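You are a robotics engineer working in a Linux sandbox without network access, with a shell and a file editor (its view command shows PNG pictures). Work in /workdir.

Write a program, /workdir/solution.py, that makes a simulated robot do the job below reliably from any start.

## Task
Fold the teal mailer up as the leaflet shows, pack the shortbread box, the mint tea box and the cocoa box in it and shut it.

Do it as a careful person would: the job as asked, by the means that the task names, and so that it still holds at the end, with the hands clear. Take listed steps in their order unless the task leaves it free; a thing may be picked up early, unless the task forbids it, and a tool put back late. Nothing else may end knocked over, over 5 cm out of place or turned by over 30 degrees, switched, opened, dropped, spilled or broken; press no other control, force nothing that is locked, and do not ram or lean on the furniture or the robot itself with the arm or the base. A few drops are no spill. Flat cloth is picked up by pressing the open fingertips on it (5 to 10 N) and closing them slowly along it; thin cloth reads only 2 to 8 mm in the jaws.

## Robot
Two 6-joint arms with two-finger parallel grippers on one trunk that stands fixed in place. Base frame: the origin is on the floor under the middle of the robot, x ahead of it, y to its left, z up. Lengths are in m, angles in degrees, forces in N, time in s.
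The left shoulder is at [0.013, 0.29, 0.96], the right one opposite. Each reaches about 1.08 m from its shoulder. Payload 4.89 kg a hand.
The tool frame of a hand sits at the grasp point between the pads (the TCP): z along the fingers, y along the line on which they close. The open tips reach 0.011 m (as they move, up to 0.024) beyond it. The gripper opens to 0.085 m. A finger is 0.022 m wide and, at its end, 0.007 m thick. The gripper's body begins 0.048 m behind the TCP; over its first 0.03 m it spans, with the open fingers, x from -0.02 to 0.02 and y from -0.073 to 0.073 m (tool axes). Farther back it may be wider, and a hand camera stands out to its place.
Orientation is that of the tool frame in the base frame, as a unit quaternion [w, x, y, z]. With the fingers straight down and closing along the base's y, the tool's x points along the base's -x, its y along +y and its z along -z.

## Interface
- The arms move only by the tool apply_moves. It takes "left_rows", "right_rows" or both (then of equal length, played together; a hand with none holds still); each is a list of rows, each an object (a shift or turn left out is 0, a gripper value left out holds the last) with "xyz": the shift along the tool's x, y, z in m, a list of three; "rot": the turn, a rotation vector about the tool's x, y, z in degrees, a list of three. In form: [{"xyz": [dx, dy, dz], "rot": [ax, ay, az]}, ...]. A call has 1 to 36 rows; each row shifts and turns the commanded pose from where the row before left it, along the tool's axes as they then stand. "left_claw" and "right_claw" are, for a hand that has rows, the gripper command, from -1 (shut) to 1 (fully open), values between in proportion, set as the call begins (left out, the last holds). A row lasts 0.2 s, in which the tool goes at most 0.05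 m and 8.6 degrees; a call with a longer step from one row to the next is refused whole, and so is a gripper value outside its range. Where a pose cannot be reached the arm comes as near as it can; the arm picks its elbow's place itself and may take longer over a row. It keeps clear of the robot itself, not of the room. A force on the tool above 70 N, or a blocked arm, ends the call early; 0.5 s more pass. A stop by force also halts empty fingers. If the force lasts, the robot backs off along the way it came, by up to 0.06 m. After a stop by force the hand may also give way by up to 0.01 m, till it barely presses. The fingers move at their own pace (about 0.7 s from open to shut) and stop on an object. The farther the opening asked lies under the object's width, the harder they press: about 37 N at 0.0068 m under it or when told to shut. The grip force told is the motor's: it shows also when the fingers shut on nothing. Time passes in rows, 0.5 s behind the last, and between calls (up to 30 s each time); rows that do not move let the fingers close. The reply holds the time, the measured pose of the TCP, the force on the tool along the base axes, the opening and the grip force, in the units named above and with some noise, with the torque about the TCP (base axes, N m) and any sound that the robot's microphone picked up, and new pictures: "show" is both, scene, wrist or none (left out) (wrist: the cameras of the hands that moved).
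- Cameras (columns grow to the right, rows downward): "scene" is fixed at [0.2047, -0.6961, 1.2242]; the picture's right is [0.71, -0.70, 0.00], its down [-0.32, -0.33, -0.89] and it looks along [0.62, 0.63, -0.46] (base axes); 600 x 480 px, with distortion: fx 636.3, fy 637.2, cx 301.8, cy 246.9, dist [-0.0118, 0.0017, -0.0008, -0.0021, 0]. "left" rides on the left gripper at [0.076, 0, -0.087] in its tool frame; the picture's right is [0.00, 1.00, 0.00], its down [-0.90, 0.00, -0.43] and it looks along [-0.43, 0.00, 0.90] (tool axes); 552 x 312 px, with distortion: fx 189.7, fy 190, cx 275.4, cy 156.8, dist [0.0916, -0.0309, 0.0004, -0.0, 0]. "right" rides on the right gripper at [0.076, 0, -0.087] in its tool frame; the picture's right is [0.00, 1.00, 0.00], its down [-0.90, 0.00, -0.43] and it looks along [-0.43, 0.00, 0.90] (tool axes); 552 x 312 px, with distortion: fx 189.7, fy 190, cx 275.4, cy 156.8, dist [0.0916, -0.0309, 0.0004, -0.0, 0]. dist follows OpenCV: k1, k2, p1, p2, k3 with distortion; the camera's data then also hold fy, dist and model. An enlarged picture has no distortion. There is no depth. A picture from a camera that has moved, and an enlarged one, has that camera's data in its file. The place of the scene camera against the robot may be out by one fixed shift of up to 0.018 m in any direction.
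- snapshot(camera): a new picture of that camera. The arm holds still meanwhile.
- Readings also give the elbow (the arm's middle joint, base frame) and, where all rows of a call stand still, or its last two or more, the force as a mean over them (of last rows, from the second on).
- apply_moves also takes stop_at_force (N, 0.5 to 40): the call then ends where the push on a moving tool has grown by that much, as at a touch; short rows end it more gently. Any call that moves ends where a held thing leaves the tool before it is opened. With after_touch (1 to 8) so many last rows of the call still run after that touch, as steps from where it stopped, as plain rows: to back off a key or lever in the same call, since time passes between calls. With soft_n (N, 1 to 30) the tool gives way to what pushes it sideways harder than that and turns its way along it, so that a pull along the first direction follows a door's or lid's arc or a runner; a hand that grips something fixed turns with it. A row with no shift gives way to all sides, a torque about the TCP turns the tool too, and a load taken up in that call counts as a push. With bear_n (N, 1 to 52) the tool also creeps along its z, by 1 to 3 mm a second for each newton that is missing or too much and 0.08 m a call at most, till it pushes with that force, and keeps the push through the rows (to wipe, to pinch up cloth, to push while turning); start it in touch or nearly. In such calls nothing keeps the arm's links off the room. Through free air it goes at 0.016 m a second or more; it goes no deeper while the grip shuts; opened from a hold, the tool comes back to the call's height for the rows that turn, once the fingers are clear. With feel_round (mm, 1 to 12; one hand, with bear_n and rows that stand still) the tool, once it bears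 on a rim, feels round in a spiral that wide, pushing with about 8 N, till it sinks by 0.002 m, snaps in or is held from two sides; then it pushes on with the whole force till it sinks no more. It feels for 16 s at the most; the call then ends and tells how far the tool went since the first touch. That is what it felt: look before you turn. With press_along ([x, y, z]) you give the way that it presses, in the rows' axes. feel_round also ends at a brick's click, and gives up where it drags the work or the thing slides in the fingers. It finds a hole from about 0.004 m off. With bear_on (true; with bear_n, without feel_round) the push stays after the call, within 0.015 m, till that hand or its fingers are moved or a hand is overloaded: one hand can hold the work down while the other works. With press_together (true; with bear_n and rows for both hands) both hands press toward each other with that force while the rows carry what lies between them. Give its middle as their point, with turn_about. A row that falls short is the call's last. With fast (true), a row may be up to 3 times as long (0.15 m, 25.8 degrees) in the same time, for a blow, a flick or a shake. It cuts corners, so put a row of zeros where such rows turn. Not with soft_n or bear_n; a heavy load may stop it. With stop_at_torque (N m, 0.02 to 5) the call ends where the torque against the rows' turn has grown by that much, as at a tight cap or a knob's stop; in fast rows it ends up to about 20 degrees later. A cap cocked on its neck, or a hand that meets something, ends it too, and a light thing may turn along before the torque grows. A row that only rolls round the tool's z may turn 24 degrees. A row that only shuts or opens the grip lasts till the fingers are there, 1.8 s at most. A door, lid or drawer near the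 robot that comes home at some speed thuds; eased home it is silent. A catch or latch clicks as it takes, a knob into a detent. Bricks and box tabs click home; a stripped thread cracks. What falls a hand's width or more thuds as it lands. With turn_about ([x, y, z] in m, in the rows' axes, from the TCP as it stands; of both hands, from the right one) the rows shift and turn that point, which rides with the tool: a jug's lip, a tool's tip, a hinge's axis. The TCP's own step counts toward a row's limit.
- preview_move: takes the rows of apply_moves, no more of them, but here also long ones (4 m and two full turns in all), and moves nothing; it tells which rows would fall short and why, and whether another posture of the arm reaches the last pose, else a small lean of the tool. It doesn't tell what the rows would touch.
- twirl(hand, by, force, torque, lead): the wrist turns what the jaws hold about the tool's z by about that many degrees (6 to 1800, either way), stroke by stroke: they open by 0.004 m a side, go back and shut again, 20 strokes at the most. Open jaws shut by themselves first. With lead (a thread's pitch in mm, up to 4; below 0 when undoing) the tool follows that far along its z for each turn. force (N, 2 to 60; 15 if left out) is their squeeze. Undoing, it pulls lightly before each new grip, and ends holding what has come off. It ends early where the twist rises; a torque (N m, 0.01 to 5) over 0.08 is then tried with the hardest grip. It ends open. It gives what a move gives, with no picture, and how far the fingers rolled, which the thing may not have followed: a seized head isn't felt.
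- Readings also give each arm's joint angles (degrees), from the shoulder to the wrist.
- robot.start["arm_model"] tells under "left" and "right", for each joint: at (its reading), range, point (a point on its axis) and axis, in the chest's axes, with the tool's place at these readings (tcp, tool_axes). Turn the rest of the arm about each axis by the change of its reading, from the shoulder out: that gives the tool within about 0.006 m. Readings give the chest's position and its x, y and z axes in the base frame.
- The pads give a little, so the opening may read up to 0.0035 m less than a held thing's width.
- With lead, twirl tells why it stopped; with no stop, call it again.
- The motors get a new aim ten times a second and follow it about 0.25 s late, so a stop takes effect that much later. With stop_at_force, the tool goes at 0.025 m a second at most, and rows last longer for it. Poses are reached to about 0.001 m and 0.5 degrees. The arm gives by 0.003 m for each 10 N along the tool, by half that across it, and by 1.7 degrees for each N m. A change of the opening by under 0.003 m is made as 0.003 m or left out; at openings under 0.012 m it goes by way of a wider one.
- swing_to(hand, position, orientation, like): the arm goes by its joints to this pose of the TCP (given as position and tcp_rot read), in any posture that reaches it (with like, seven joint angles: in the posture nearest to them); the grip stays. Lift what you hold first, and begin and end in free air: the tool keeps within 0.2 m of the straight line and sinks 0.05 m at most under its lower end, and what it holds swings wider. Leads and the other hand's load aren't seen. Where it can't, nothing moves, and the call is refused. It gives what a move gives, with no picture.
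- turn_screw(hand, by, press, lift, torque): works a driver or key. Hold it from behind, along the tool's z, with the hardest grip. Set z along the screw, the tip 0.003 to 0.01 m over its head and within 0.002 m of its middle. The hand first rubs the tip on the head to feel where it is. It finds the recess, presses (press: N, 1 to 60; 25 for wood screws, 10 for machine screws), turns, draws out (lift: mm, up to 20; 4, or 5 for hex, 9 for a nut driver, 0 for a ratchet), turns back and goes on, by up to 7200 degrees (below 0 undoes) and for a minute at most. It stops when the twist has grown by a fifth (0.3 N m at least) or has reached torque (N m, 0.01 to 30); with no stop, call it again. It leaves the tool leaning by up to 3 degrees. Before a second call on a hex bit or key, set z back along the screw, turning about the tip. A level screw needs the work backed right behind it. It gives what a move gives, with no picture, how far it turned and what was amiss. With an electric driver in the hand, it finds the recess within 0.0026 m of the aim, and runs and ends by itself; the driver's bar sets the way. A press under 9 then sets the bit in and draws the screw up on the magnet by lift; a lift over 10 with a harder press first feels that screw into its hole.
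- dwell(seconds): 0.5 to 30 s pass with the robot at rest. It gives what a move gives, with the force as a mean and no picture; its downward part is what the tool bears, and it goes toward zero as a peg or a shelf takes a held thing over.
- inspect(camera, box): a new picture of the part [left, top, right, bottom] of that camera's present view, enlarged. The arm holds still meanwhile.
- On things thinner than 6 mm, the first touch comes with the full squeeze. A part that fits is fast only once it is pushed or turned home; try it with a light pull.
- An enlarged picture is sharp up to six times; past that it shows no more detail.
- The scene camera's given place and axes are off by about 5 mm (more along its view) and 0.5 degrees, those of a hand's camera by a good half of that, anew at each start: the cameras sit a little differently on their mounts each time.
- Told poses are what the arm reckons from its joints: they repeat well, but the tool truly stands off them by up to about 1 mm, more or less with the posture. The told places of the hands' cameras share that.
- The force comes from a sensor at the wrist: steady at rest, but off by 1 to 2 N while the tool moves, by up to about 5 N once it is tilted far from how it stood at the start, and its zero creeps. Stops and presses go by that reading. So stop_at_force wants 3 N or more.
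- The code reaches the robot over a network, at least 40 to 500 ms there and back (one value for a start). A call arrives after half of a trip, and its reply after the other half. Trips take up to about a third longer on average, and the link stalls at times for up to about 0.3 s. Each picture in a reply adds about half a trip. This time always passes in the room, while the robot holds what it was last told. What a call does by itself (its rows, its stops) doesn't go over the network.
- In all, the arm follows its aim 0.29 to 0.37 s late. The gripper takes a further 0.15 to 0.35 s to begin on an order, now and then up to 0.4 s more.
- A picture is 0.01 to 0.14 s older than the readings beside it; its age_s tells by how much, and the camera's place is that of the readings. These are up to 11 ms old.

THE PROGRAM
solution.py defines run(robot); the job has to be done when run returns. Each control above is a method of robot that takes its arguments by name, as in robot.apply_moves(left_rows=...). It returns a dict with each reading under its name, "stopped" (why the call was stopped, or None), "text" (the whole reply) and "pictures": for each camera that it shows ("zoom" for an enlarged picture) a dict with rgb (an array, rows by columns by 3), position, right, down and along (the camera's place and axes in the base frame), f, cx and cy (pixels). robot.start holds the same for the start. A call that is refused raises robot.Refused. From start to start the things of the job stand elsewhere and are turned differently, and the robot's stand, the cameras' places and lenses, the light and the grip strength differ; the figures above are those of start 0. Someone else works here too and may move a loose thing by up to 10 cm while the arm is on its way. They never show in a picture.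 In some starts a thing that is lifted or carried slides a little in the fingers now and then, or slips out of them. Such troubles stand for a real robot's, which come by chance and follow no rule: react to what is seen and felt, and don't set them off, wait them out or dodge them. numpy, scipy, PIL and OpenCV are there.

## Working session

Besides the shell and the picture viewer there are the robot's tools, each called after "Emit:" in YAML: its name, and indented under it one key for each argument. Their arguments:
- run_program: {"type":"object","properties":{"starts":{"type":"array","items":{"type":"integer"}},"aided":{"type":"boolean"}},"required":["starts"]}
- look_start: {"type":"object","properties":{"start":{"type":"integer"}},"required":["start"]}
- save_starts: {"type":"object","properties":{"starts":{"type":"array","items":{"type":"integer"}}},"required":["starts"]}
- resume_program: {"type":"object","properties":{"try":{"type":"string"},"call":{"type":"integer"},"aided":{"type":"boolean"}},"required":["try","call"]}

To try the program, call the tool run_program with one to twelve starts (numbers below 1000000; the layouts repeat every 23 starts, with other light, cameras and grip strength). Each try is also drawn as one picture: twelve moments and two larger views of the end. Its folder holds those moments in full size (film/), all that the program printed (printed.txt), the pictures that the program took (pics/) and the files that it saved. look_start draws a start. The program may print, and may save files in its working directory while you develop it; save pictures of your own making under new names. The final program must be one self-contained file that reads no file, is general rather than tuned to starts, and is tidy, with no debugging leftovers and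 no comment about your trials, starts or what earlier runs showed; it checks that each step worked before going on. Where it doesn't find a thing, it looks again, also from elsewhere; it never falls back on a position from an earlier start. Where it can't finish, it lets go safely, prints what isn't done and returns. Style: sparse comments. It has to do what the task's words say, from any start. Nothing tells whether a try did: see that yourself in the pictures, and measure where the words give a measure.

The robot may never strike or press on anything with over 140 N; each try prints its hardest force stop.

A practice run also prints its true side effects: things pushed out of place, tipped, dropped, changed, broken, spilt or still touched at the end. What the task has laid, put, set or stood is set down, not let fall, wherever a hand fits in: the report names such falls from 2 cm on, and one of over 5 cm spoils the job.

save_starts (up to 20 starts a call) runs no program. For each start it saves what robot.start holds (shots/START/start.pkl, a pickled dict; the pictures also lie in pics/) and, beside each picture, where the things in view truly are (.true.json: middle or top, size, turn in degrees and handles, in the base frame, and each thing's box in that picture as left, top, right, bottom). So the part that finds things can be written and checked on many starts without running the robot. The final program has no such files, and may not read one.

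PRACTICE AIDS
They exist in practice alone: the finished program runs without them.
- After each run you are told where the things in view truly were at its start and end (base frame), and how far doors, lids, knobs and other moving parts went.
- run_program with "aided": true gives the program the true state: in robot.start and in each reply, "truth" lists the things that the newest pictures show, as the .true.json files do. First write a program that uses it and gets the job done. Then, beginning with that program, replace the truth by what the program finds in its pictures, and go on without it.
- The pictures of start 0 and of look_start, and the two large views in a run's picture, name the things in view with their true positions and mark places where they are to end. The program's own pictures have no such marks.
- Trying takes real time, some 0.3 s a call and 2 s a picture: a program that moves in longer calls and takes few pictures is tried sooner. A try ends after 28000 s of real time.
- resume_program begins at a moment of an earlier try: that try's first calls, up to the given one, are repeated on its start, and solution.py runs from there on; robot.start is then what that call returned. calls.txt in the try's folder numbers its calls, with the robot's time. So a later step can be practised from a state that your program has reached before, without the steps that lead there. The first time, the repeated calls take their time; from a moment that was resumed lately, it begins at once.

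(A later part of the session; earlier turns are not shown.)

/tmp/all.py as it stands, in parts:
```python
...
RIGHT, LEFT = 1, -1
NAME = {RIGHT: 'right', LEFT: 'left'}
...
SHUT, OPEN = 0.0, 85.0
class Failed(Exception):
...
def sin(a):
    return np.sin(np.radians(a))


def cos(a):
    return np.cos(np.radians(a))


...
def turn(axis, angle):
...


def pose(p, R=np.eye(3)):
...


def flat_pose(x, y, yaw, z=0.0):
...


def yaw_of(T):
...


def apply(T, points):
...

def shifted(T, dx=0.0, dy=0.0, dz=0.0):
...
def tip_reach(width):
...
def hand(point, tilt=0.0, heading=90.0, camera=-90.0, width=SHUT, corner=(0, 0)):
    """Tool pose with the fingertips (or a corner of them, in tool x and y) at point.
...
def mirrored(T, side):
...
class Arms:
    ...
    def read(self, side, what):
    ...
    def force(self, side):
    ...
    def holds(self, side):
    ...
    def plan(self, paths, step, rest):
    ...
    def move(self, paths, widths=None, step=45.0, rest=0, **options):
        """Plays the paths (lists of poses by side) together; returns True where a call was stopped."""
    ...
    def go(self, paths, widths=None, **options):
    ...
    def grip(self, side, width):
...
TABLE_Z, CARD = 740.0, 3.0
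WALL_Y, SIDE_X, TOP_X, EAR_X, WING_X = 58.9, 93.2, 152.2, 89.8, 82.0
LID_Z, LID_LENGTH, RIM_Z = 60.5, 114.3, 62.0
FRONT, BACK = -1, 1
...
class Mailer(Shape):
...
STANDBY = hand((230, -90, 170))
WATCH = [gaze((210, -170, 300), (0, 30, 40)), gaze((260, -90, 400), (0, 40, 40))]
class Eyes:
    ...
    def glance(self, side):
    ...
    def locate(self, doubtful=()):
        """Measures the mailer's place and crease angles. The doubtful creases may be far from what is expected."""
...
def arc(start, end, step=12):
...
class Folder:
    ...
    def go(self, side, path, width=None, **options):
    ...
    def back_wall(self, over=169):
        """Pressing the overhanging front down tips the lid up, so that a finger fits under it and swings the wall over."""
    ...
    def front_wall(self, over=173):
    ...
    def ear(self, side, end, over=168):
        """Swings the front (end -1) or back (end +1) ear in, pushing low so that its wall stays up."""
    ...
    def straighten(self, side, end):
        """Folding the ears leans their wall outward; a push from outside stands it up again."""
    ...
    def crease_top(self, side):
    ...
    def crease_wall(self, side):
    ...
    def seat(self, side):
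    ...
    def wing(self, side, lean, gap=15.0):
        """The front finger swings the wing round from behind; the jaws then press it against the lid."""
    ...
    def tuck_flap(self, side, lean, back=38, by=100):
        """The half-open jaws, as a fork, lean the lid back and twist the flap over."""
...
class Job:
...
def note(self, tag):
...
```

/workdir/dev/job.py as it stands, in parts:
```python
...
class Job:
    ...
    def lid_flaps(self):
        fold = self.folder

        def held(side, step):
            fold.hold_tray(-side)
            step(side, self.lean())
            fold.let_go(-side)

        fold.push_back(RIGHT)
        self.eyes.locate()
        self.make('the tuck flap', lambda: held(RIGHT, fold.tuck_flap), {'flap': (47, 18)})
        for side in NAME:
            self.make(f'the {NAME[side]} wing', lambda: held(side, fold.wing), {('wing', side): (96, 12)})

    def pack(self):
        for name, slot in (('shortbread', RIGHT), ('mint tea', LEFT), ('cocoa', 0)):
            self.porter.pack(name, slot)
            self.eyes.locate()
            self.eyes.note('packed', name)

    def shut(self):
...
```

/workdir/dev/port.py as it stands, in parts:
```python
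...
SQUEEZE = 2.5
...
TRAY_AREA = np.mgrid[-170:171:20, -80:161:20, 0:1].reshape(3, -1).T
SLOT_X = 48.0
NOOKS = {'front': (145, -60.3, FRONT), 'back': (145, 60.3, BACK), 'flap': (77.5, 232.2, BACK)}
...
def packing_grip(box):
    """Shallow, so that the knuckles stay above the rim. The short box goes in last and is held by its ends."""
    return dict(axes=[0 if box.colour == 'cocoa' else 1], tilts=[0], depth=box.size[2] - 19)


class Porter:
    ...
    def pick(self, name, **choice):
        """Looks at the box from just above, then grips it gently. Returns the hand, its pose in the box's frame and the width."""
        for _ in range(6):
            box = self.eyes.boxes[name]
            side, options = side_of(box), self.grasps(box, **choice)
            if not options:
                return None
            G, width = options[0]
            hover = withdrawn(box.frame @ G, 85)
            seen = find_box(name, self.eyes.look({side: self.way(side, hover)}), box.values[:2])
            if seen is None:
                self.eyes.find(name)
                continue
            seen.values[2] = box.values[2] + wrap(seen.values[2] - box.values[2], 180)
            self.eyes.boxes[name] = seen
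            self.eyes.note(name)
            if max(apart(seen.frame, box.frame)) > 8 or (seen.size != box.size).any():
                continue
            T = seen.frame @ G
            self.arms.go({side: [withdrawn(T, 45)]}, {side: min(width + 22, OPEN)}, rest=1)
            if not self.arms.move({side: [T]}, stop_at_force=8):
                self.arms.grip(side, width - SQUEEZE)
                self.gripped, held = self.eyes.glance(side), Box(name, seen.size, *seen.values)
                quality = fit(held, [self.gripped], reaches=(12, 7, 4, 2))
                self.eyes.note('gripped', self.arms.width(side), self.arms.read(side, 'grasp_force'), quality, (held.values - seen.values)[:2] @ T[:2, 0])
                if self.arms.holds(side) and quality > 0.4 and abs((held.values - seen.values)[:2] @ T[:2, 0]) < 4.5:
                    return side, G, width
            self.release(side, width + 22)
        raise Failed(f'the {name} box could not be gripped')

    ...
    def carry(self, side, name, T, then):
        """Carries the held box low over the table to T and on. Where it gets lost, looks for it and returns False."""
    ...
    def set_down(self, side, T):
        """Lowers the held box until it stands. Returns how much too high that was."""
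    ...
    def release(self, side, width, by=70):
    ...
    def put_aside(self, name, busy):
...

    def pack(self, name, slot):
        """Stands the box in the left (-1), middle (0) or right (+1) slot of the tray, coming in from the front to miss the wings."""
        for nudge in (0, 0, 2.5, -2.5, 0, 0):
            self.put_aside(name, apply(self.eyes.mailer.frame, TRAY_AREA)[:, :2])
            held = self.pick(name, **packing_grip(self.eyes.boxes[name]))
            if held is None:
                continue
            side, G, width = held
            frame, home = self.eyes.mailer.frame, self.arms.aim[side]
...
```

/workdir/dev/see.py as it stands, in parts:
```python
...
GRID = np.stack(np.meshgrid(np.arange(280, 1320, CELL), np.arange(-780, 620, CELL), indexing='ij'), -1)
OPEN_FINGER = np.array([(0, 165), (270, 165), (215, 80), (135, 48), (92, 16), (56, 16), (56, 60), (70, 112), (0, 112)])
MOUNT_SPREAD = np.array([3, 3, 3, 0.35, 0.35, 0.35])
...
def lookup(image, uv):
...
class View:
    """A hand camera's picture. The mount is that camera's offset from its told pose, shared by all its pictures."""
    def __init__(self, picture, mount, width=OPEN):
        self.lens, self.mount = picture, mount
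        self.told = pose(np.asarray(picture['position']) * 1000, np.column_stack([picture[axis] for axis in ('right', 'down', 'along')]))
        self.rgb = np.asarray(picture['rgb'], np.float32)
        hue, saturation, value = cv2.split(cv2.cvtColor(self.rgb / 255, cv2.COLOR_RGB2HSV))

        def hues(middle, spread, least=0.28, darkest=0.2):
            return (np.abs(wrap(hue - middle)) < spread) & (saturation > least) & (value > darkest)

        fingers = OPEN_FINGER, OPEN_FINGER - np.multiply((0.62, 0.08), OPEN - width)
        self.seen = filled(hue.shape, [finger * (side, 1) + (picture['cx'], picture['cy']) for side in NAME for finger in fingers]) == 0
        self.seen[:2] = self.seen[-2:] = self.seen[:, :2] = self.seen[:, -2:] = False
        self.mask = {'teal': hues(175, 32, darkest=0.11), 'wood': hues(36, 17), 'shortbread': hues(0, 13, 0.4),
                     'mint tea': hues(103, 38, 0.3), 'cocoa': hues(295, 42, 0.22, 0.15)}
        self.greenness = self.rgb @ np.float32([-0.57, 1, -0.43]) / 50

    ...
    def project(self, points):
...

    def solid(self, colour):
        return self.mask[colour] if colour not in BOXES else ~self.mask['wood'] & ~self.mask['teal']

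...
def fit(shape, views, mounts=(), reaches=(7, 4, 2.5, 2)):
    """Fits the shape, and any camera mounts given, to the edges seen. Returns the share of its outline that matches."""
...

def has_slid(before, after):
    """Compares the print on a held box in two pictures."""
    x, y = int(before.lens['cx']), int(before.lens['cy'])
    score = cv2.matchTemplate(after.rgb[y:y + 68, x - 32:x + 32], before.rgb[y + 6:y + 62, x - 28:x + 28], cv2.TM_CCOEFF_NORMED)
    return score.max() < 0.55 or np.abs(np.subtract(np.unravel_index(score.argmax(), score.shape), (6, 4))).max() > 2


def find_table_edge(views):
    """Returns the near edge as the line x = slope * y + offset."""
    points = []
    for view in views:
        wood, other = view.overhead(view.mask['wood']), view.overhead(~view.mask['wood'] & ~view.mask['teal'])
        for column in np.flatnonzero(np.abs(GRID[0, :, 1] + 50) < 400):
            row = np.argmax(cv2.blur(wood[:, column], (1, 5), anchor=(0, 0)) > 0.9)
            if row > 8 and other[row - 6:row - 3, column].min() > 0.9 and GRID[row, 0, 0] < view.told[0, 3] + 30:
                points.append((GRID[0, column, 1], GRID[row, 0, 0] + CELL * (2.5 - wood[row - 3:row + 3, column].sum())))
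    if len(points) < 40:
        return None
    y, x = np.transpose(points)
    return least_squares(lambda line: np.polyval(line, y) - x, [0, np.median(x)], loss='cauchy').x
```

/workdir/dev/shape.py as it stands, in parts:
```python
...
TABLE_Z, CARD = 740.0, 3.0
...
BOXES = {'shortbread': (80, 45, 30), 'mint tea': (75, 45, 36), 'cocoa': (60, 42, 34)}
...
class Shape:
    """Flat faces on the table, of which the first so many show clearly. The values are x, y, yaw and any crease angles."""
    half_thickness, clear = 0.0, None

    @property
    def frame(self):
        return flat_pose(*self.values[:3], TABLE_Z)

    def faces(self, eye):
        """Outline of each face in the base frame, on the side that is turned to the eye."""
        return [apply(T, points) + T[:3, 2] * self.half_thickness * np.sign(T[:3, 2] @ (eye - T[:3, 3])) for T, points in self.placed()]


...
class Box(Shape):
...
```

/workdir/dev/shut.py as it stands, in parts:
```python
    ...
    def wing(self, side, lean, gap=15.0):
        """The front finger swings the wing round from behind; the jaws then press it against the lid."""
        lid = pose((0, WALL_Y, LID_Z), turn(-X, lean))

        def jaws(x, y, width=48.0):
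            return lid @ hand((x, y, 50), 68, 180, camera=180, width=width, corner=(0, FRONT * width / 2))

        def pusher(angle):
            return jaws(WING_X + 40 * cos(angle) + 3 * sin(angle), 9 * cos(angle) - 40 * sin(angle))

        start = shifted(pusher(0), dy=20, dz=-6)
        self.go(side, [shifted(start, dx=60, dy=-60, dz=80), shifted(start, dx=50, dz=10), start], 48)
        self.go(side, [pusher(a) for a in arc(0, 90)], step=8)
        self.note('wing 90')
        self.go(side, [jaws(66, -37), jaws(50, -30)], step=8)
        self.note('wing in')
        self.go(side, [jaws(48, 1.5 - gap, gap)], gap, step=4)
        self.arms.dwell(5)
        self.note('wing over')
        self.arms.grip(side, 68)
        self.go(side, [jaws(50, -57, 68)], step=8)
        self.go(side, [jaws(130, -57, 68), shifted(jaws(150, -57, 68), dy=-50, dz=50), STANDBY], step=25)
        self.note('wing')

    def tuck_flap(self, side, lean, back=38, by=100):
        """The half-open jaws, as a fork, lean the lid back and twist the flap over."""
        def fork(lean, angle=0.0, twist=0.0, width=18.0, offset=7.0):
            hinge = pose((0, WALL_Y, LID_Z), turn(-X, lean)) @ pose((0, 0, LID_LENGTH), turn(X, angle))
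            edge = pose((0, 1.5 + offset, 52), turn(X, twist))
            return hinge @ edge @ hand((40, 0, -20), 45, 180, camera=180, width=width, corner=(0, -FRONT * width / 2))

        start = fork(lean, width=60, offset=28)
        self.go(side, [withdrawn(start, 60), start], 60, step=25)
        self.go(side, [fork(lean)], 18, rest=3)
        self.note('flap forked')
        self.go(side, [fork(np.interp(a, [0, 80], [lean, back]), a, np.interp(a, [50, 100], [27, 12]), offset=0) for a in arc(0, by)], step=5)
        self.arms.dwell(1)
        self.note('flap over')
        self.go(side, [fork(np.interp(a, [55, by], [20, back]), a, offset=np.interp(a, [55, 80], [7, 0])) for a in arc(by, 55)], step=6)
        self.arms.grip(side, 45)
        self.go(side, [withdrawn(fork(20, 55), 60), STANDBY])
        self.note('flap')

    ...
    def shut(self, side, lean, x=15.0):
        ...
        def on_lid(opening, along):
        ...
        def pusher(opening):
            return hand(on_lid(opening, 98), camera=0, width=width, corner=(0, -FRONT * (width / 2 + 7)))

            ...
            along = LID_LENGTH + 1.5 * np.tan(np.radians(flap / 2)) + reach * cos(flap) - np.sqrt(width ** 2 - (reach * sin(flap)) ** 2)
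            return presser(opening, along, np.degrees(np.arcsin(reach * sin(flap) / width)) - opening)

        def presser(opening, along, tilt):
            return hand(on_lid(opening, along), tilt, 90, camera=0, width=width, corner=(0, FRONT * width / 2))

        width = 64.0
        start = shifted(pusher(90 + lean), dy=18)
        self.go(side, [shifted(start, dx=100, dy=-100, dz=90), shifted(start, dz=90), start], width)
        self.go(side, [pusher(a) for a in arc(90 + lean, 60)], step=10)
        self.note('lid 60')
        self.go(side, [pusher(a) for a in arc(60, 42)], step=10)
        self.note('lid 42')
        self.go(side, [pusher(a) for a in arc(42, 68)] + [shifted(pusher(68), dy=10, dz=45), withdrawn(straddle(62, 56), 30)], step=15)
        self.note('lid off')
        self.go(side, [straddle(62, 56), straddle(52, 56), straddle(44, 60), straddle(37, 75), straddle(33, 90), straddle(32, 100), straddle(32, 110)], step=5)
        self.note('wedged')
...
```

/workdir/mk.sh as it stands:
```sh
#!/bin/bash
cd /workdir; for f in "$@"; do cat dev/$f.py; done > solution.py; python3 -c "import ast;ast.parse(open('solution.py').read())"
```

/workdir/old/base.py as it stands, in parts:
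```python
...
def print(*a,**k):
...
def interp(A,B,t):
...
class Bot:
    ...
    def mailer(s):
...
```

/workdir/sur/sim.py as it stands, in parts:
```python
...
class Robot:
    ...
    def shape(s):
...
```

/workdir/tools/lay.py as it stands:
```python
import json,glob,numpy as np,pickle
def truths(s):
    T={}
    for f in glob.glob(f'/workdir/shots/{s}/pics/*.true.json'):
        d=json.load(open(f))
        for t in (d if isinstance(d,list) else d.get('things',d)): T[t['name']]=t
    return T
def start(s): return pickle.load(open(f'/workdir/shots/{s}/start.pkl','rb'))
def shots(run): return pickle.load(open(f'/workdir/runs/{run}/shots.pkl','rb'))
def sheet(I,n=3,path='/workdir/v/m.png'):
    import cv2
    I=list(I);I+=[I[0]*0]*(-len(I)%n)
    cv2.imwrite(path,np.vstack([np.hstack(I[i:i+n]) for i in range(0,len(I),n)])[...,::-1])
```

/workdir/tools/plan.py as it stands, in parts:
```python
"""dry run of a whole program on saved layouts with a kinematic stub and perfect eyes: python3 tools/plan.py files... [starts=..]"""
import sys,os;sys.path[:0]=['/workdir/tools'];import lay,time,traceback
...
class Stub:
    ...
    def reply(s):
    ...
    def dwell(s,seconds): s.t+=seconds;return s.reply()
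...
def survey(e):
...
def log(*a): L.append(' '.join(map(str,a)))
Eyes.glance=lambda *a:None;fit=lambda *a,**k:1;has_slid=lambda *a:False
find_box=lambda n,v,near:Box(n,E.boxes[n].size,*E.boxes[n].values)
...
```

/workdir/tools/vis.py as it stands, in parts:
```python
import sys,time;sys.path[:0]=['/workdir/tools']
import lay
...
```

View /workdir/v/m.png

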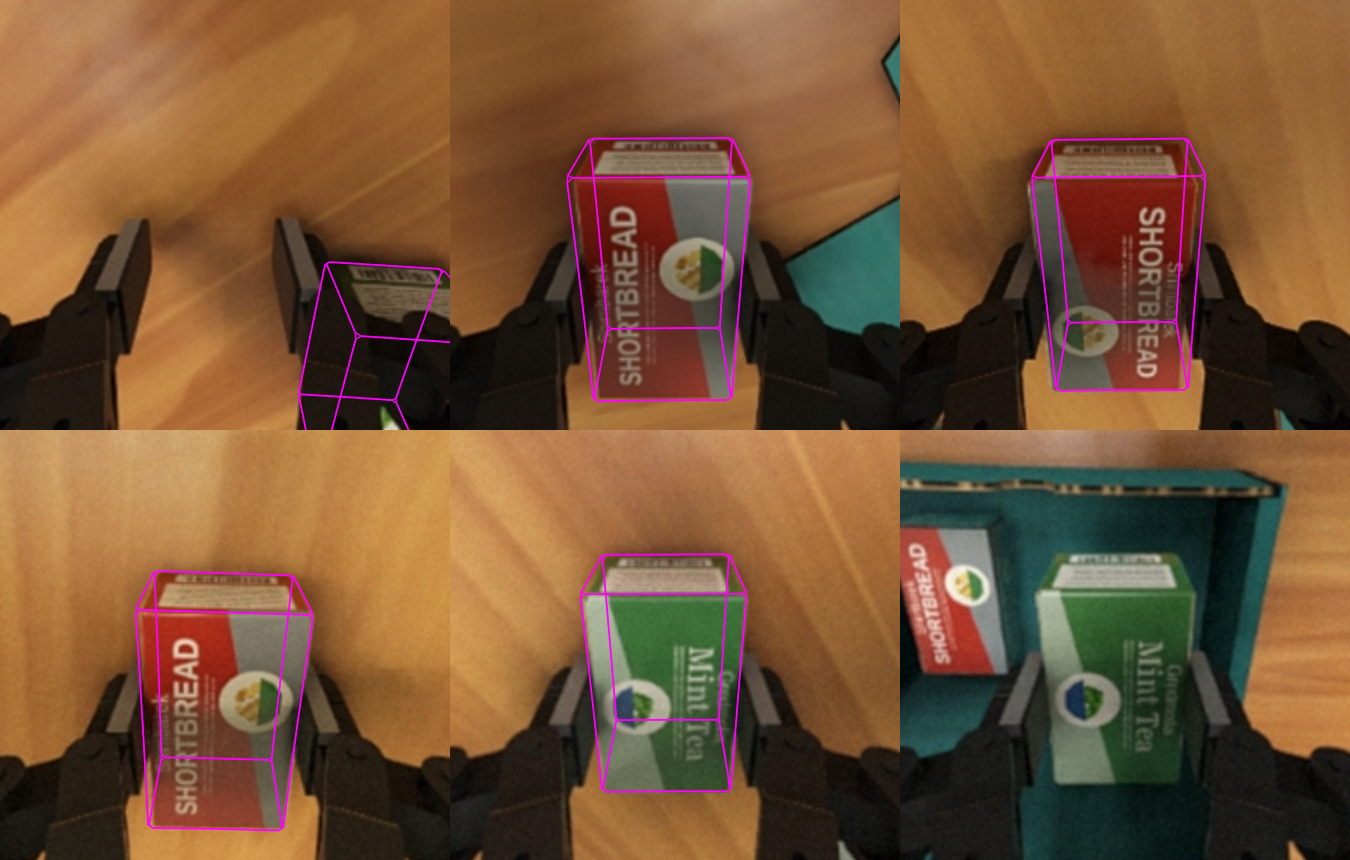

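```bash
cd /workdir; cat > /tmp/e.py <<'E'
import sys;sys.path[:0]=['/workdir/tools'];from ed import sub
s=open('/workdir/dev/see.py').read()
a,b=s.index('def has_slid'),s.index('def find_table_edge')
s=s[:a]+'''def slippage(box, T, before, after):
    """How far the print on a box has slid in the tool's axes since it was gripped at T, or None where it no longer matches."""
    top = apply(box.frame, np.mgrid[-0.4:0.41:0.025, -0.35:0.36:0.035, 1:2].reshape(3, -1).T * box.size)
    shifts = np.mgrid[-6:6.1:0.5, 0:1, -2:14.1:0.5].reshape(3, -1).T
    uv = before.project(top + (shifts @ T[:3, :3].T)[:, None])
    then, now = lookup(before.rgb[..., 1], before.project(top)), lookup(after.rgb[..., 1], uv)
    match = 1 - cdist(now, then[None], 'correlation')[:, 0]
    slippage.match = match.max()
    return shifts[match.argmax()] if match.max() > 0.6 else None


'''+s[b:]
s=s.replace("(56, 60), (70, 112), (0, 112)])","(56, 60), (70, 112), (60, 122), (0, 122)])").replace("OPEN_FINGER - np.multiply((0.62, 0.08), OPEN - width)","OPEN_FINGER - (0.62 * (OPEN - width), 0)")
s=s.replace("(135, 48), (92, 16), (56, 16)","(135, 48), (92, 14), (56, 14)")
open('/workdir/dev/see.py','w').write(s)
sub('dev/shape.py',("half_thickness, clear = 0.0, None","half_thickness, clear, level = 0.0, None, 0.0"),("flat_pose(*self.values[:3], TABLE_Z)","flat_pose(*self.values[:3], TABLE_Z + self.level)"))
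E
python3 /tmp/e.py; cat > /tmp/a.py <<'E'
exec(open('/workdir/tools/vis.py').read())
for r in ['039_start5']+['040_start%d'%i for i in (0,3,8,9,12,13,17)]:
    S=[s for s in lay.shots(r) if s.get('peek')];out=[]
    for s in S:
        T=s['T'];v=View(s['pic'],np.array(s['mount']),s['w'])
        n=min(BOXES,key=lambda n:np.linalg.norm(np.array(s['truth'].get(n+' box',{'centre':[0,0,0]})['centre'])*1e3-T[:3,3]));b=s['truth'][n+' box'];c=np.array(b['centre'])*1e3
        it=apply(np.linalg.inv(T),c)
        if c[2]>765: t=time.time();print(r,n,'slip',slippage(*prev[:3],v),'%.2f'%slippage.match,'true',it-prev[3],'%.1fs'%(time.time()-t));continue
        prev=Box(n,BOXES[n],*c[:2],b['yaw']),T,v,it
        o=[]
        for d in (0,15,-15):
            B=Box(n,BOXES[n],*(c+T[:3,0]*d)[:2],b['yaw']);q=fit(B,[v],reaches=(6,4,2));o+=['%.2f/%.1f'%(q,(B.values[:2]-c[:2])@T[:2,0]-d)]
        out.append(n[0]+'%.0f '%it[2]+' '.join(o))
    print(r,' | '.join(out))
for r in ['039_start5','040_start0','040_start3']:
    S=[s for s in lay.shots(r) if not s.get('peek')]
    for a,b in zip(S,S[1:]):
        if a['name']=='right' and b['name']=='left' and a['t']==b['t'] and a['t']>680:
            V=[View(s['pic'],np.array(s['mount'])) for s in (a,b)];o=[]
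            for n in BOXES:
                t=b['truth'][n+' box'];c=np.array(t['centre'])*1e3
                if abs(c[1]+40)<80:
                    B=Box(n,BOXES[n],c[0]+2,c[1]+2,t['yaw']);B.level=3;q=fit(B,V,reaches=(4,3,2));o+=[n[0],'%.2f'%q,B.values-(*c[:2],t['yaw'])]
            print(r,round(a['t']),*o)
E
python3 /tmp/a.py
```

```text
039_start5 shortbread slip [0. 0. 0.] 0.96 true [ 0.7 -0.5  0.1] 0.1s
039_start5 mint tea slip [0. 0. 0.] 0.65 true [-0.5  0.1  0.3] 0.0s
039_start5 cocoa slip [0. 0. 0.] 0.94 true [-1.3 -0.8 -0.1] 0.0s
039_start5 s26 0.75/1.2 0.21/2.6 0.25/3.8 | s26 0.78/2.3 0.31/-3.3 0.17/-0.0 | m24 0.81/0.3 0.14/-0.0 0.07/0.0 | c22 0.63/0.5 0.03/-0.0 0.00/0.0 | c20 0.57/0.3 0.03/-0.1 0.00/0.0
040_start0 shortbread slip [0. 0. 0.] 0.90 true [-0.2  0.7 -0.3] 0.0s
040_start0 mint tea slip [-1.  0.  5.] 0.85 true [ 0.7 -0.3  3.8] 0.0s
040_start0 c15 0.98/-0.1 0.46/-0.6 0.53/-1.8 | c15 0.67/1.9 0.10/-3.3 0.00/-0.0 | m16 0.80/0.7 0.15/-0.9 0.17/0.2 | m16 0.80/0.0 0.15/-0.6 0.17/0.0 | m16 0.77/0.5 0.15/2.2 0.16/0.0 | s26 0.79/0.5 0.24/0.4 0.10/-1.6 | m22 0.83/0.5 0.20/3.5 0.17/0.0
040_start3 shortbread slip [0. 0. 0.] 0.92 true [ 0.8  0.1 -0.3] 0.1s
040_start3 mint tea slip [0. 0. 0.] 0.88 true [0.  0.3 0.8] 0.0s
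040_start3 cocoa slip [0. 0. 0.] 0.97 true [-0.4 -1.   0.4] 0.0s
040_start3 m15 0.67/0.8 0.16/-2.7 0.13/0.0 | m15 0.73/0.7 0.11/0.0 0.13/0.0 | m15 0.70/0.7 0.12/0.7 0.13/0.0 | m15 0.73/0.3 0.16/-13.0 0.17/0.0 | m15 0.73/0.3 0.12/0.9 0.13/0.0 | m15 0.67/0.6 0.12/0.0 0.13/0.0 | c12 0.70/-2.5 0.13/-6.3 0.73/12.5 | s26 0.89/0.7 0.37/-1.4 0.30/-1.0 | m24 0.90/0.0 0.23/-4.2 0.13/-0.1 | c21 0.57/-1.0 0.07/-1.0 0.00/0.0
040_start8 m15 0.00/0.0 0.00/-0.0 0.00/0.0 | m15 0.83/3.0 0.21/-2.1 0.20/0.0 | m15 0.80/3.5 0.16/-8.3 0.20/0.0 | m15 0.83/2.8 0.09/-0.1 0.23/-0.0 | m16 0.80/2.8 0.24/-1.3 0.27/0.0
040_start9 s12 0.84/1.2 0.24/-5.9 0.23/-0.0 | s12 0.81/2.1 0.23/-0.2 0.23/-0.0 | s12 0.81/1.8 0.27/-3.4 0.23/0.0 | s12 0.81/2.2 0.21/-0.1 0.23/0.0 | s12 0.84/1.4 0.29/-3.5 0.23/0.0 | s12 0.82/2.4 0.26/-2.8 0.27/-0.0
040_start12 s12 0.73/0.2 0.13/1.5 0.23/0.0 | s12 0.87/0.3 0.29/-1.0 0.27/0.0 | s12 0.90/-0.2 0.19/-3.5 0.30/-0.3 | s12 0.77/0.5 0.18/1.4 0.23/0.0 | s12 0.90/-0.5 0.16/0.1 0.27/-0.1 | s12 0.87/0.7 0.29/-2.5 0.27/-0.1
040_start13 c15 0.70/-1.1 0.22/1.7 0.07/0.0 | s12 0.87/0.8 0.25/-4.1 0.27/0.0 | s12 0.65/0.1 0.12/5.0 0.26/-0.0 | s12 0.81/0.4 0.07/5.1 0.10/0.1 | s12 0.76/0.5 0.10/1.8 0.10/-0.1 | s12 0.84/0.4 0.14/3.9 0.27/0.1 | s12 0.84/0.6 0.20/0.8 0.10/-0.2
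040_start17 c16 0.53/1.5 0.10/-0.5 0.07/0.0 | m15 0.77/1.3 0.08/-0.0 0.10/0.0 | m15 0.73/0.4 0.09/-0.0 0.10/-0.1 | m15 0.77/0.5 0.12/0.3 0.10/-0.0 | m16 0.77/1.1 0.09/-0.0 0.10/0.2 | m16 0.73/0.6 0.09/-0.1 0.13/0.1 | s13 0.71/1.5 0.08/0.3 0.23/0.1 | s13 0.68/2.0 0.15/0.9 0.23/0.1 | s13 0.71/2.0 0.16/-0.6 0.17/0.0 | s13 0.71/1.4 0.15/0.7 0.20/0.1 | s13 0.65/1.4 0.17/0.0 0.17/-0.1 | s13 0.74/1.6 0.21/-4.6 0.27/0.1
039_start5 703 s 0.67 [ 4.6 -0.1  1.4]
039_start5 736 s 0.64 [4.9 0.8 1.6] m 0.68 [ 2.3  0.  -1.4]
039_start5 757 s 0.61 [3.7 0.2 0.1] m 0.65 [ 1.6  0.3 -0.6]
039_start5 759 s 0.41 [ 1.1  4.2 -0.7] m 0.43 [ 0.2  1.1 -0.6]
039_start5 791 s 0.44 [ 5.4  2.8 -1. ] m 0.42 [ 2.4 -0.9 -1.7] c 0.17 [13.6  9.2  5.4]
039_start5 843 s 0.28 [ 8.5 -1.6 -2. ] m 0.33 [ 5.8 -5.9  0.6] c 0.38 [-12.   -4.1   3.8]
040_start0 682
040_start0 716 s 0.67 [5.3 0.8 1.3]
040_start3 697 s 0.67 [ 4.5 -1.6  0.1]
040_start3 732 s 0.63 [ 4.4 -1.1  0.5] m 0.70 [ 0.8  0.3 -1.5]
040_start3 770 s 0.45 [ 4.3 -1.4  1.9] m 0.51 [ 1.  -0.2 -1. ] c 0.24 [ 3.1 -4.8 -1.4]
040_start3 789 s 0.43 [ 4.  -2.6  3.2] m 0.49 [ 0.9 -0.8 -1.3] c 0.30 [ 2.1 -1.5  1.8]
040_start3 808 s 0.45 [ 4.4 -2.4  1.8] m 0.48 [ 1.4 -0.5 -0.2] c 0.25 [ 2.6 -1.   0.8]
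```

```bash
cd /workdir; cat > /tmp/e.py <<'E'
import sys;sys.path[:0]=['/workdir/tools'];from ed import sub
sub('dev/see.py',("""    uv = before.project(top + (shifts @ T[:3, :3].T)[:, None])
    then, now = lookup(before.rgb[..., 1], before.project(top)), lookup(after.rgb[..., 1], uv)
    match = 1 - cdist(now, then[None], 'correlation')[:, 0]
    slippage.match = match.max()
    return shifts[match.argmax()] if match.max() > 0.6 else None
""","""    then = lookup(before.detail(), before.project(top[None]))
    now = lookup(after.detail(), before.project(top + (shifts @ T[:3, :3].T)[:, None]))
    match = 1 - cdist(now, then, 'correlation')[:, 0]
    slippage.match = match.max()
    return shifts[match.argmax()] if match.max() > 0.55 else None
"""),
("""    def solid(self, colour):""","""    def detail(self):
        level = np.log(self.rgb[..., 1] + 20)
        return cv2.GaussianBlur(level, (0, 0), 1) - cv2.GaussianBlur(level, (0, 0), 6)

    def solid(self, colour):"""))
sub('dev/port.py',
("""    \"\"\"Shallow, so that the knuckles stay above the rim. The short box goes in last and is held by its ends.\"\"\"
    return dict(axes=[0 if box.colour == 'cocoa' else 1], tilts=[0], depth=box.size[2] - 19)""",
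"""    \"\"\"The short box goes in last, between the others, so it is held by its ends with the knuckles above the rim.\"\"\"
    axis, height = (0, HIGH_GRIP) if box.colour == 'cocoa' else (1, 9)
    return dict(axes=[axis], tilts=[0], depth=box.size[2] - height)"""),
("SLOT_X = 48.0","SLOT_X, HIGH_GRIP = 48.0, 19.0"),
("quality = fit(held, [self.gripped], reaches=(12, 7, 4, 2))","quality = fit(held, [self.gripped], reaches=(6, 4, 2))"),
("if self.arms.holds(side) and quality > 0.4 and abs((held.values - seen.values)[:2] @ T[:2, 0]) < 4.5:","if self.arms.holds(side) and (quality > 0.42 or not choice):"))
s=open('/workdir/dev/port.py').read()
s=s[:s.index("    def pack(self")]+'''    def slide_out(self, side, width, by):
        \"\"\"Takes the box again higher up, so that the knuckles clear the rim, and moves it toward the side wall.\"\"\"
        self.arms.grip(side, width + 4)
        T = self.arms.aim[side].copy()
        T[2, 3] = TABLE_Z + CARD + HIGH_GRIP + tip_reach(width)
        self.arms.go({side: [T]}, step=5)
        self.arms.grip(side, width - SQUEEZE)
        out = shifted(T, *self.eyes.mailer.frame[:2, 0] * by)
        self.arms.move({side: [shifted(T, dz=2), shifted(out, dz=2)]}, step=4, stop_at_force=6)
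        self.arms.go({side: [out]}, step=2)
        self.eyes.note('slid out', self.arms.width(side), self.arms.force(side))

    def pack(self, name, slot, middle=0.0):
        """Stands the box in the left (-1), middle (0) or right (+1) slot of the tray, coming in from the front to miss the wings."""
        for nudge in (0, 0, 2.5, -2.5, 0, 0):
            self.put_aside(name, apply(self.eyes.mailer.frame, TRAY_AREA)[:, :2])
            held = self.pick(name, **packing_grip(self.eyes.boxes[name]))
            if held is None:
                continue
            side, G, width = held
            box, frame, home = self.eyes.boxes[name], self.eyes.mailer.frame, self.arms.aim[side]
            yaw = max((90, -90), key=lambda yaw: (turn(Z, yaw) @ G[:3, 0]) @ (-Y if slot else side * X))

            def at(x, y, z):
                return frame @ flat_pose(x, y, yaw, z) @ G

            x, y, front = (23 * slot, 1, -32) if slot else (middle + nudge, -8, -58)
            over = RIM_Z + 18
            door = [at(side * 150, front, over), at(x, front, over), at(x, y - 3, over)]
            if not self.carry(side, name, at(side * 190, -32, 0), door):
                continue
            slip = slippage(box, home, self.gripped, self.eyes.glance(side))
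            self.eyes.note('slip', slip, slippage.match)
            if slip is not None:
                G = G @ pose(-slip)
                if not self.arms.move({side: [at(x, y - 3, over), at(x, y, 45), at(x, y, CARD + 15)]}, step=4, stop_at_force=5):
                    self.set_down(side, at(x, y, CARD))
                    if slot:
                        self.slide_out(side, width, SLOT_X * slot - x)
                    self.arms.grip(side, width + (3 if slot else 10))
                    self.arms.go({side: [shifted(self.arms.aim[side], dz=25), at(x, y, 55), *door[::-1], frame @ mirrored(STANDBY, side)]}, step=20)
                    box.values[:], box.level = (*at(SLOT_X * slot or x, y, 0)[:2, 3], yaw_of(frame) + 90), CARD
                    return
            self.eyes.note('blocked', self.arms.aim[side][2, 3] - at(x, y, CARD)[2, 3], self.arms.reply['stopped'])
            self.arms.move({side: [*door[::-1], at(side * 200, -32, over), shifted(home, dz=60), shifted(home, dz=24)]}, step=20)
            self.set_down(side, home)
            self.release(side, width + 22, 85)
            self.eyes.locate()
        raise Failed(f'the {name} box could not be packed')
'''
open('/workdir/dev/port.py','w').write(s)
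sub('dev/job.py',("""        for name, slot in (('shortbread', RIGHT), ('mint tea', LEFT), ('cocoa', 0)):
            self.porter.pack(name, slot)
            self.eyes.locate()
            self.eyes.note('packed', name)
""","""        packed, middle = [], 0.0
        for name, slot in (('shortbread', RIGHT), ('mint tea', LEFT), ('cocoa', 0)):
            self.porter.pack(name, slot, middle)
            views = self.eyes.locate()
            packed.append(self.eyes.boxes[name])
            self.eyes.note('packed', name, [round(shown(box, views), 2) for box in packed])
            if min(shown(box, views) for box in packed) < 0.2:
                raise Failed('a box does not stand in its place in the mailer')
            if len(packed) == 2 and min(fit(box, views, reaches=(4, 3, 2)) for box in packed) > 0.5:
                middle = np.clip(apply(np.linalg.inv(self.eyes.mailer.frame), [box.frame[:3, 3] for box in packed])[:, 0].mean(), -4, 4)
                self.eyes.note('middle', middle)
"""),("{'flap': (47, 18)})","{'flap': (47, 18)}, {'lid': -20})"))
sub('dev/see.py',("""def slippage(""","""def top_of(box):
    return apply(box.frame, np.mgrid[-0.4:0.41:0.025, -0.35:0.36:0.035, 1:2].reshape(3, -1).T * box.size)


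def shown(box, views):
    \"\"\"The share of the box's colour where its top should be, in the best of the views.\"\"\"
    return max(lookup(view.mask[box.colour], view.project(top_of(box))).mean() for view in views)


def slippage("""),("""    top = apply(box.frame, np.mgrid[-0.4:0.41:0.025, -0.35:0.36:0.035, 1:2].reshape(3, -1).T * box.size)
    shifts = np""","""    top, shifts = top_of(box), np"""))
sub('dev/shut.py',("""        self.go(side, [fork(lean)], 18, rest=3)
""","""        self.go(side, [pose(fork(a, width=60)[:3, 3] * 0 + pushing(a), start[:3, :3]) for a in arc(lean, back + 8)], step=10)
        self.arms.dwell(2)
        self.note('leaned')
        lean = 22
        self.go(side, [fork(lean, width=60, offset=20)], step=10)
        self.go(side, [fork(lean)], 18, rest=3)
""".replace("pose(fork(a, width=60)[:3, 3] * 0 + pushing(a), start[:3, :3])","pusher(a)")),
("""        start = fork(lean, width=60, offset=28)
""","""        def pusher(lean):
            return hand((40, WALL_Y + 146 * sin(lean), LID_Z + 146 * cos(lean)), 45, 165, camera=165, width=60, corner=(0, FRONT * 30))

        start = fork(lean, width=60, offset=28)
"""),
("""            return hand(on_lid(opening, 98), camera=0, width=width, corner=(0, -FRONT * (width / 2 + 7)))""",
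"""            return hand(on_lid(opening, 98), np.interp(opening, [65, 100], [0, 40]), 180, camera=0, width=width, corner=(0, -FRONT * (width / 2 + 7)))"""),
("[shifted(start, dx=100, dy=-100, dz=90), shifted(start, dz=90), start]","[shifted(start, dx=150, dy=-90, dz=70), shifted(start, dx=110, dz=40), start]"))
sub('tools/plan.py',("has_slid=lambda *a:False","slippage=lambda *a:np.zeros(3);slippage.match=1;shown=lambda *a:1"))
E
python3 /tmp/e.py; sed -n '/def tuck_flap/,/note(.flap.)/p' dev/shut.py; python3 /tmp/a.py | grep slip; python3 tools/plan.py core shape see eyes port fold shut job dbg t7 'starts=[0,3,8,10,13]' 2>&1 | cut -c1-200
```

```text
    def tuck_flap(self, side, lean, back=38, by=100):
        """The half-open jaws, as a fork, lean the lid back and twist the flap over."""
        def fork(lean, angle=0.0, twist=0.0, width=18.0, offset=7.0):
            hinge = pose((0, WALL_Y, LID_Z), turn(-X, lean)) @ pose((0, 0, LID_LENGTH), turn(X, angle))
            edge = pose((0, 1.5 + offset, 52), turn(X, twist))
            return hinge @ edge @ hand((40, 0, -20), 45, 180, camera=180, width=width, corner=(0, -FRONT * width / 2))

        def pusher(lean):
            return hand((40, WALL_Y + 146 * sin(lean), LID_Z + 146 * cos(lean)), 45, 165, camera=165, width=60, corner=(0, FRONT * 30))

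        start = fork(lean, width=60, offset=28)
        self.go(side, [withdrawn(start, 60), start], 60, step=25)
        self.go(side, [pusher(a) for a in arc(lean, back + 8)], step=10)
        self.arms.dwell(2)
        self.note('leaned')
        lean = 22
        self.go(side, [fork(lean, width=60, offset=20)], step=10)
        self.go(side, [fork(lean)], 18, rest=3)
        self.note('flap forked')
        self.go(side, [fork(np.interp(a, [0, 80], [lean, back]), a, np.interp(a, [50, 100], [27, 12]), offset=0) for a in arc(0, by)], step=5)
        self.arms.dwell(1)
        self.note('flap over')
        self.go(side, [fork(np.interp(a, [55, by], [20, back]), a, offset=np.interp(a, [55, 80], [7, 0])) for a in arc(by, 55)], step=6)
        self.arms.grip(side, 45)
        self.go(side, [withdrawn(fork(20, 55), 60), STANDBY])
        self.note('flap')
039_start5 shortbread slip [0. 0. 0.] 0.98 true [ 0.7 -0.5  0.1] 0.1s
039_start5 mint tea slip [0. 0. 0.] 0.95 true [-0.5  0.1  0.3] 0.0s
039_start5 cocoa slip [0. 0. 0.] 0.96 true [-1.3 -0.8 -0.1] 0.0s
040_start0 shortbread slip [0. 0. 0.] 0.97 true [-0.2  0.7 -0.3] 0.0s
040_start0 mint tea slip [0.  0.  3.5] 0.96 true [ 0.7 -0.3  3.8] 0.0s
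040_start3 shortbread slip [0. 0. 0.] 0.96 true [ 0.8  0.1 -0.3] 0.0s
040_start3 mint tea slip [0. 0. 0.] 0.97 true [0.  0.3 0.8] 0.0s
040_start3 cocoa slip [0. 0. 0.] 0.98 true [-0.4 -1.   0.4] 0.0s
0 c m cage26/25 s m c DONE gap 55 y 500 robot 660 t 1.2
3 m c cage13/12 s m c DONE gap 55 y 501 robot 663 t 1.2
8 m c cage32/31 s m c DONE gap 55 y 501 robot 662 t 1.2
10 c m cage16/15 s m c DONE gap 55 y 501 robot 659 t 1.2
13 c s m cage50/74 cage26/26 s m c DONE gap 55 y 529 robot 700 t 1.5
```

```bash
cd /workdir; cat > /tmp/m.py <<'E'
import sys,os;sys.argv=['x','core','shape','see','eyes','port','fold','shut','job','dbg','starts=[]']
exec(open('/workdir/tools/plan.py').read())
for st,edge in((0,570),(3,620)):
  for dx,dy,dyaw in ((0,0,0),(12,12,4),(12,-12,-4),(12,12,-4),(12,-12,4)):
    L=[];r=Stub();j=Job(r);j.eyes.survey();f=j.folder;bad=[]
    for back,cmds in ((0,'back_wall() front_wall() ear(1,1) ear(1,-1) ear(-1,1) ear(-1,-1) straighten(-1,1) straighten(-1,-1) crease_top(1) crease_top(-1) crease_wall(1) crease_wall(-1) seat(1) seat(-1)'),(45,'tuck_flap(1,5) tuck_flap(1,15) wing(1,12) wing(1,30) wing(-1,12) wing(-1,30) shut(1,10) shut(1,22) shut(1,32)')):
      for c in cmds.split():
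        j.eyes.mailer=Mailer(edge+34+back+dx,-40+dy,-90+dyaw)
        for s in NAME: j.arms.aim[s]=r.T[s]=j.eyes.station@mirrored(WATCH[0],s)
        try: eval('f.'+c)
        except Failed as x: bad.append(c+str(x)[-20:])
    print(edge,dx,dy,dyaw,bad)
E
cp /tmp/m.py tools/reach.py; python3 tools/reach.py; ./mk.sh core shape see eyes port fold shut job dbg t7
```

```text
570 0 0 0 []
570 12 12 4 []
570 12 -12 -4 []
570 12 12 -4 []
570 12 -12 4 []
620 0 0 0 []
620 12 12 4 ['back_wall()ach [736. -98. 947.]']
620 12 -12 -4 []
620 12 12 -4 []
620 12 -12 4 ['back_wall() [ 736. -122.  947.]']
```

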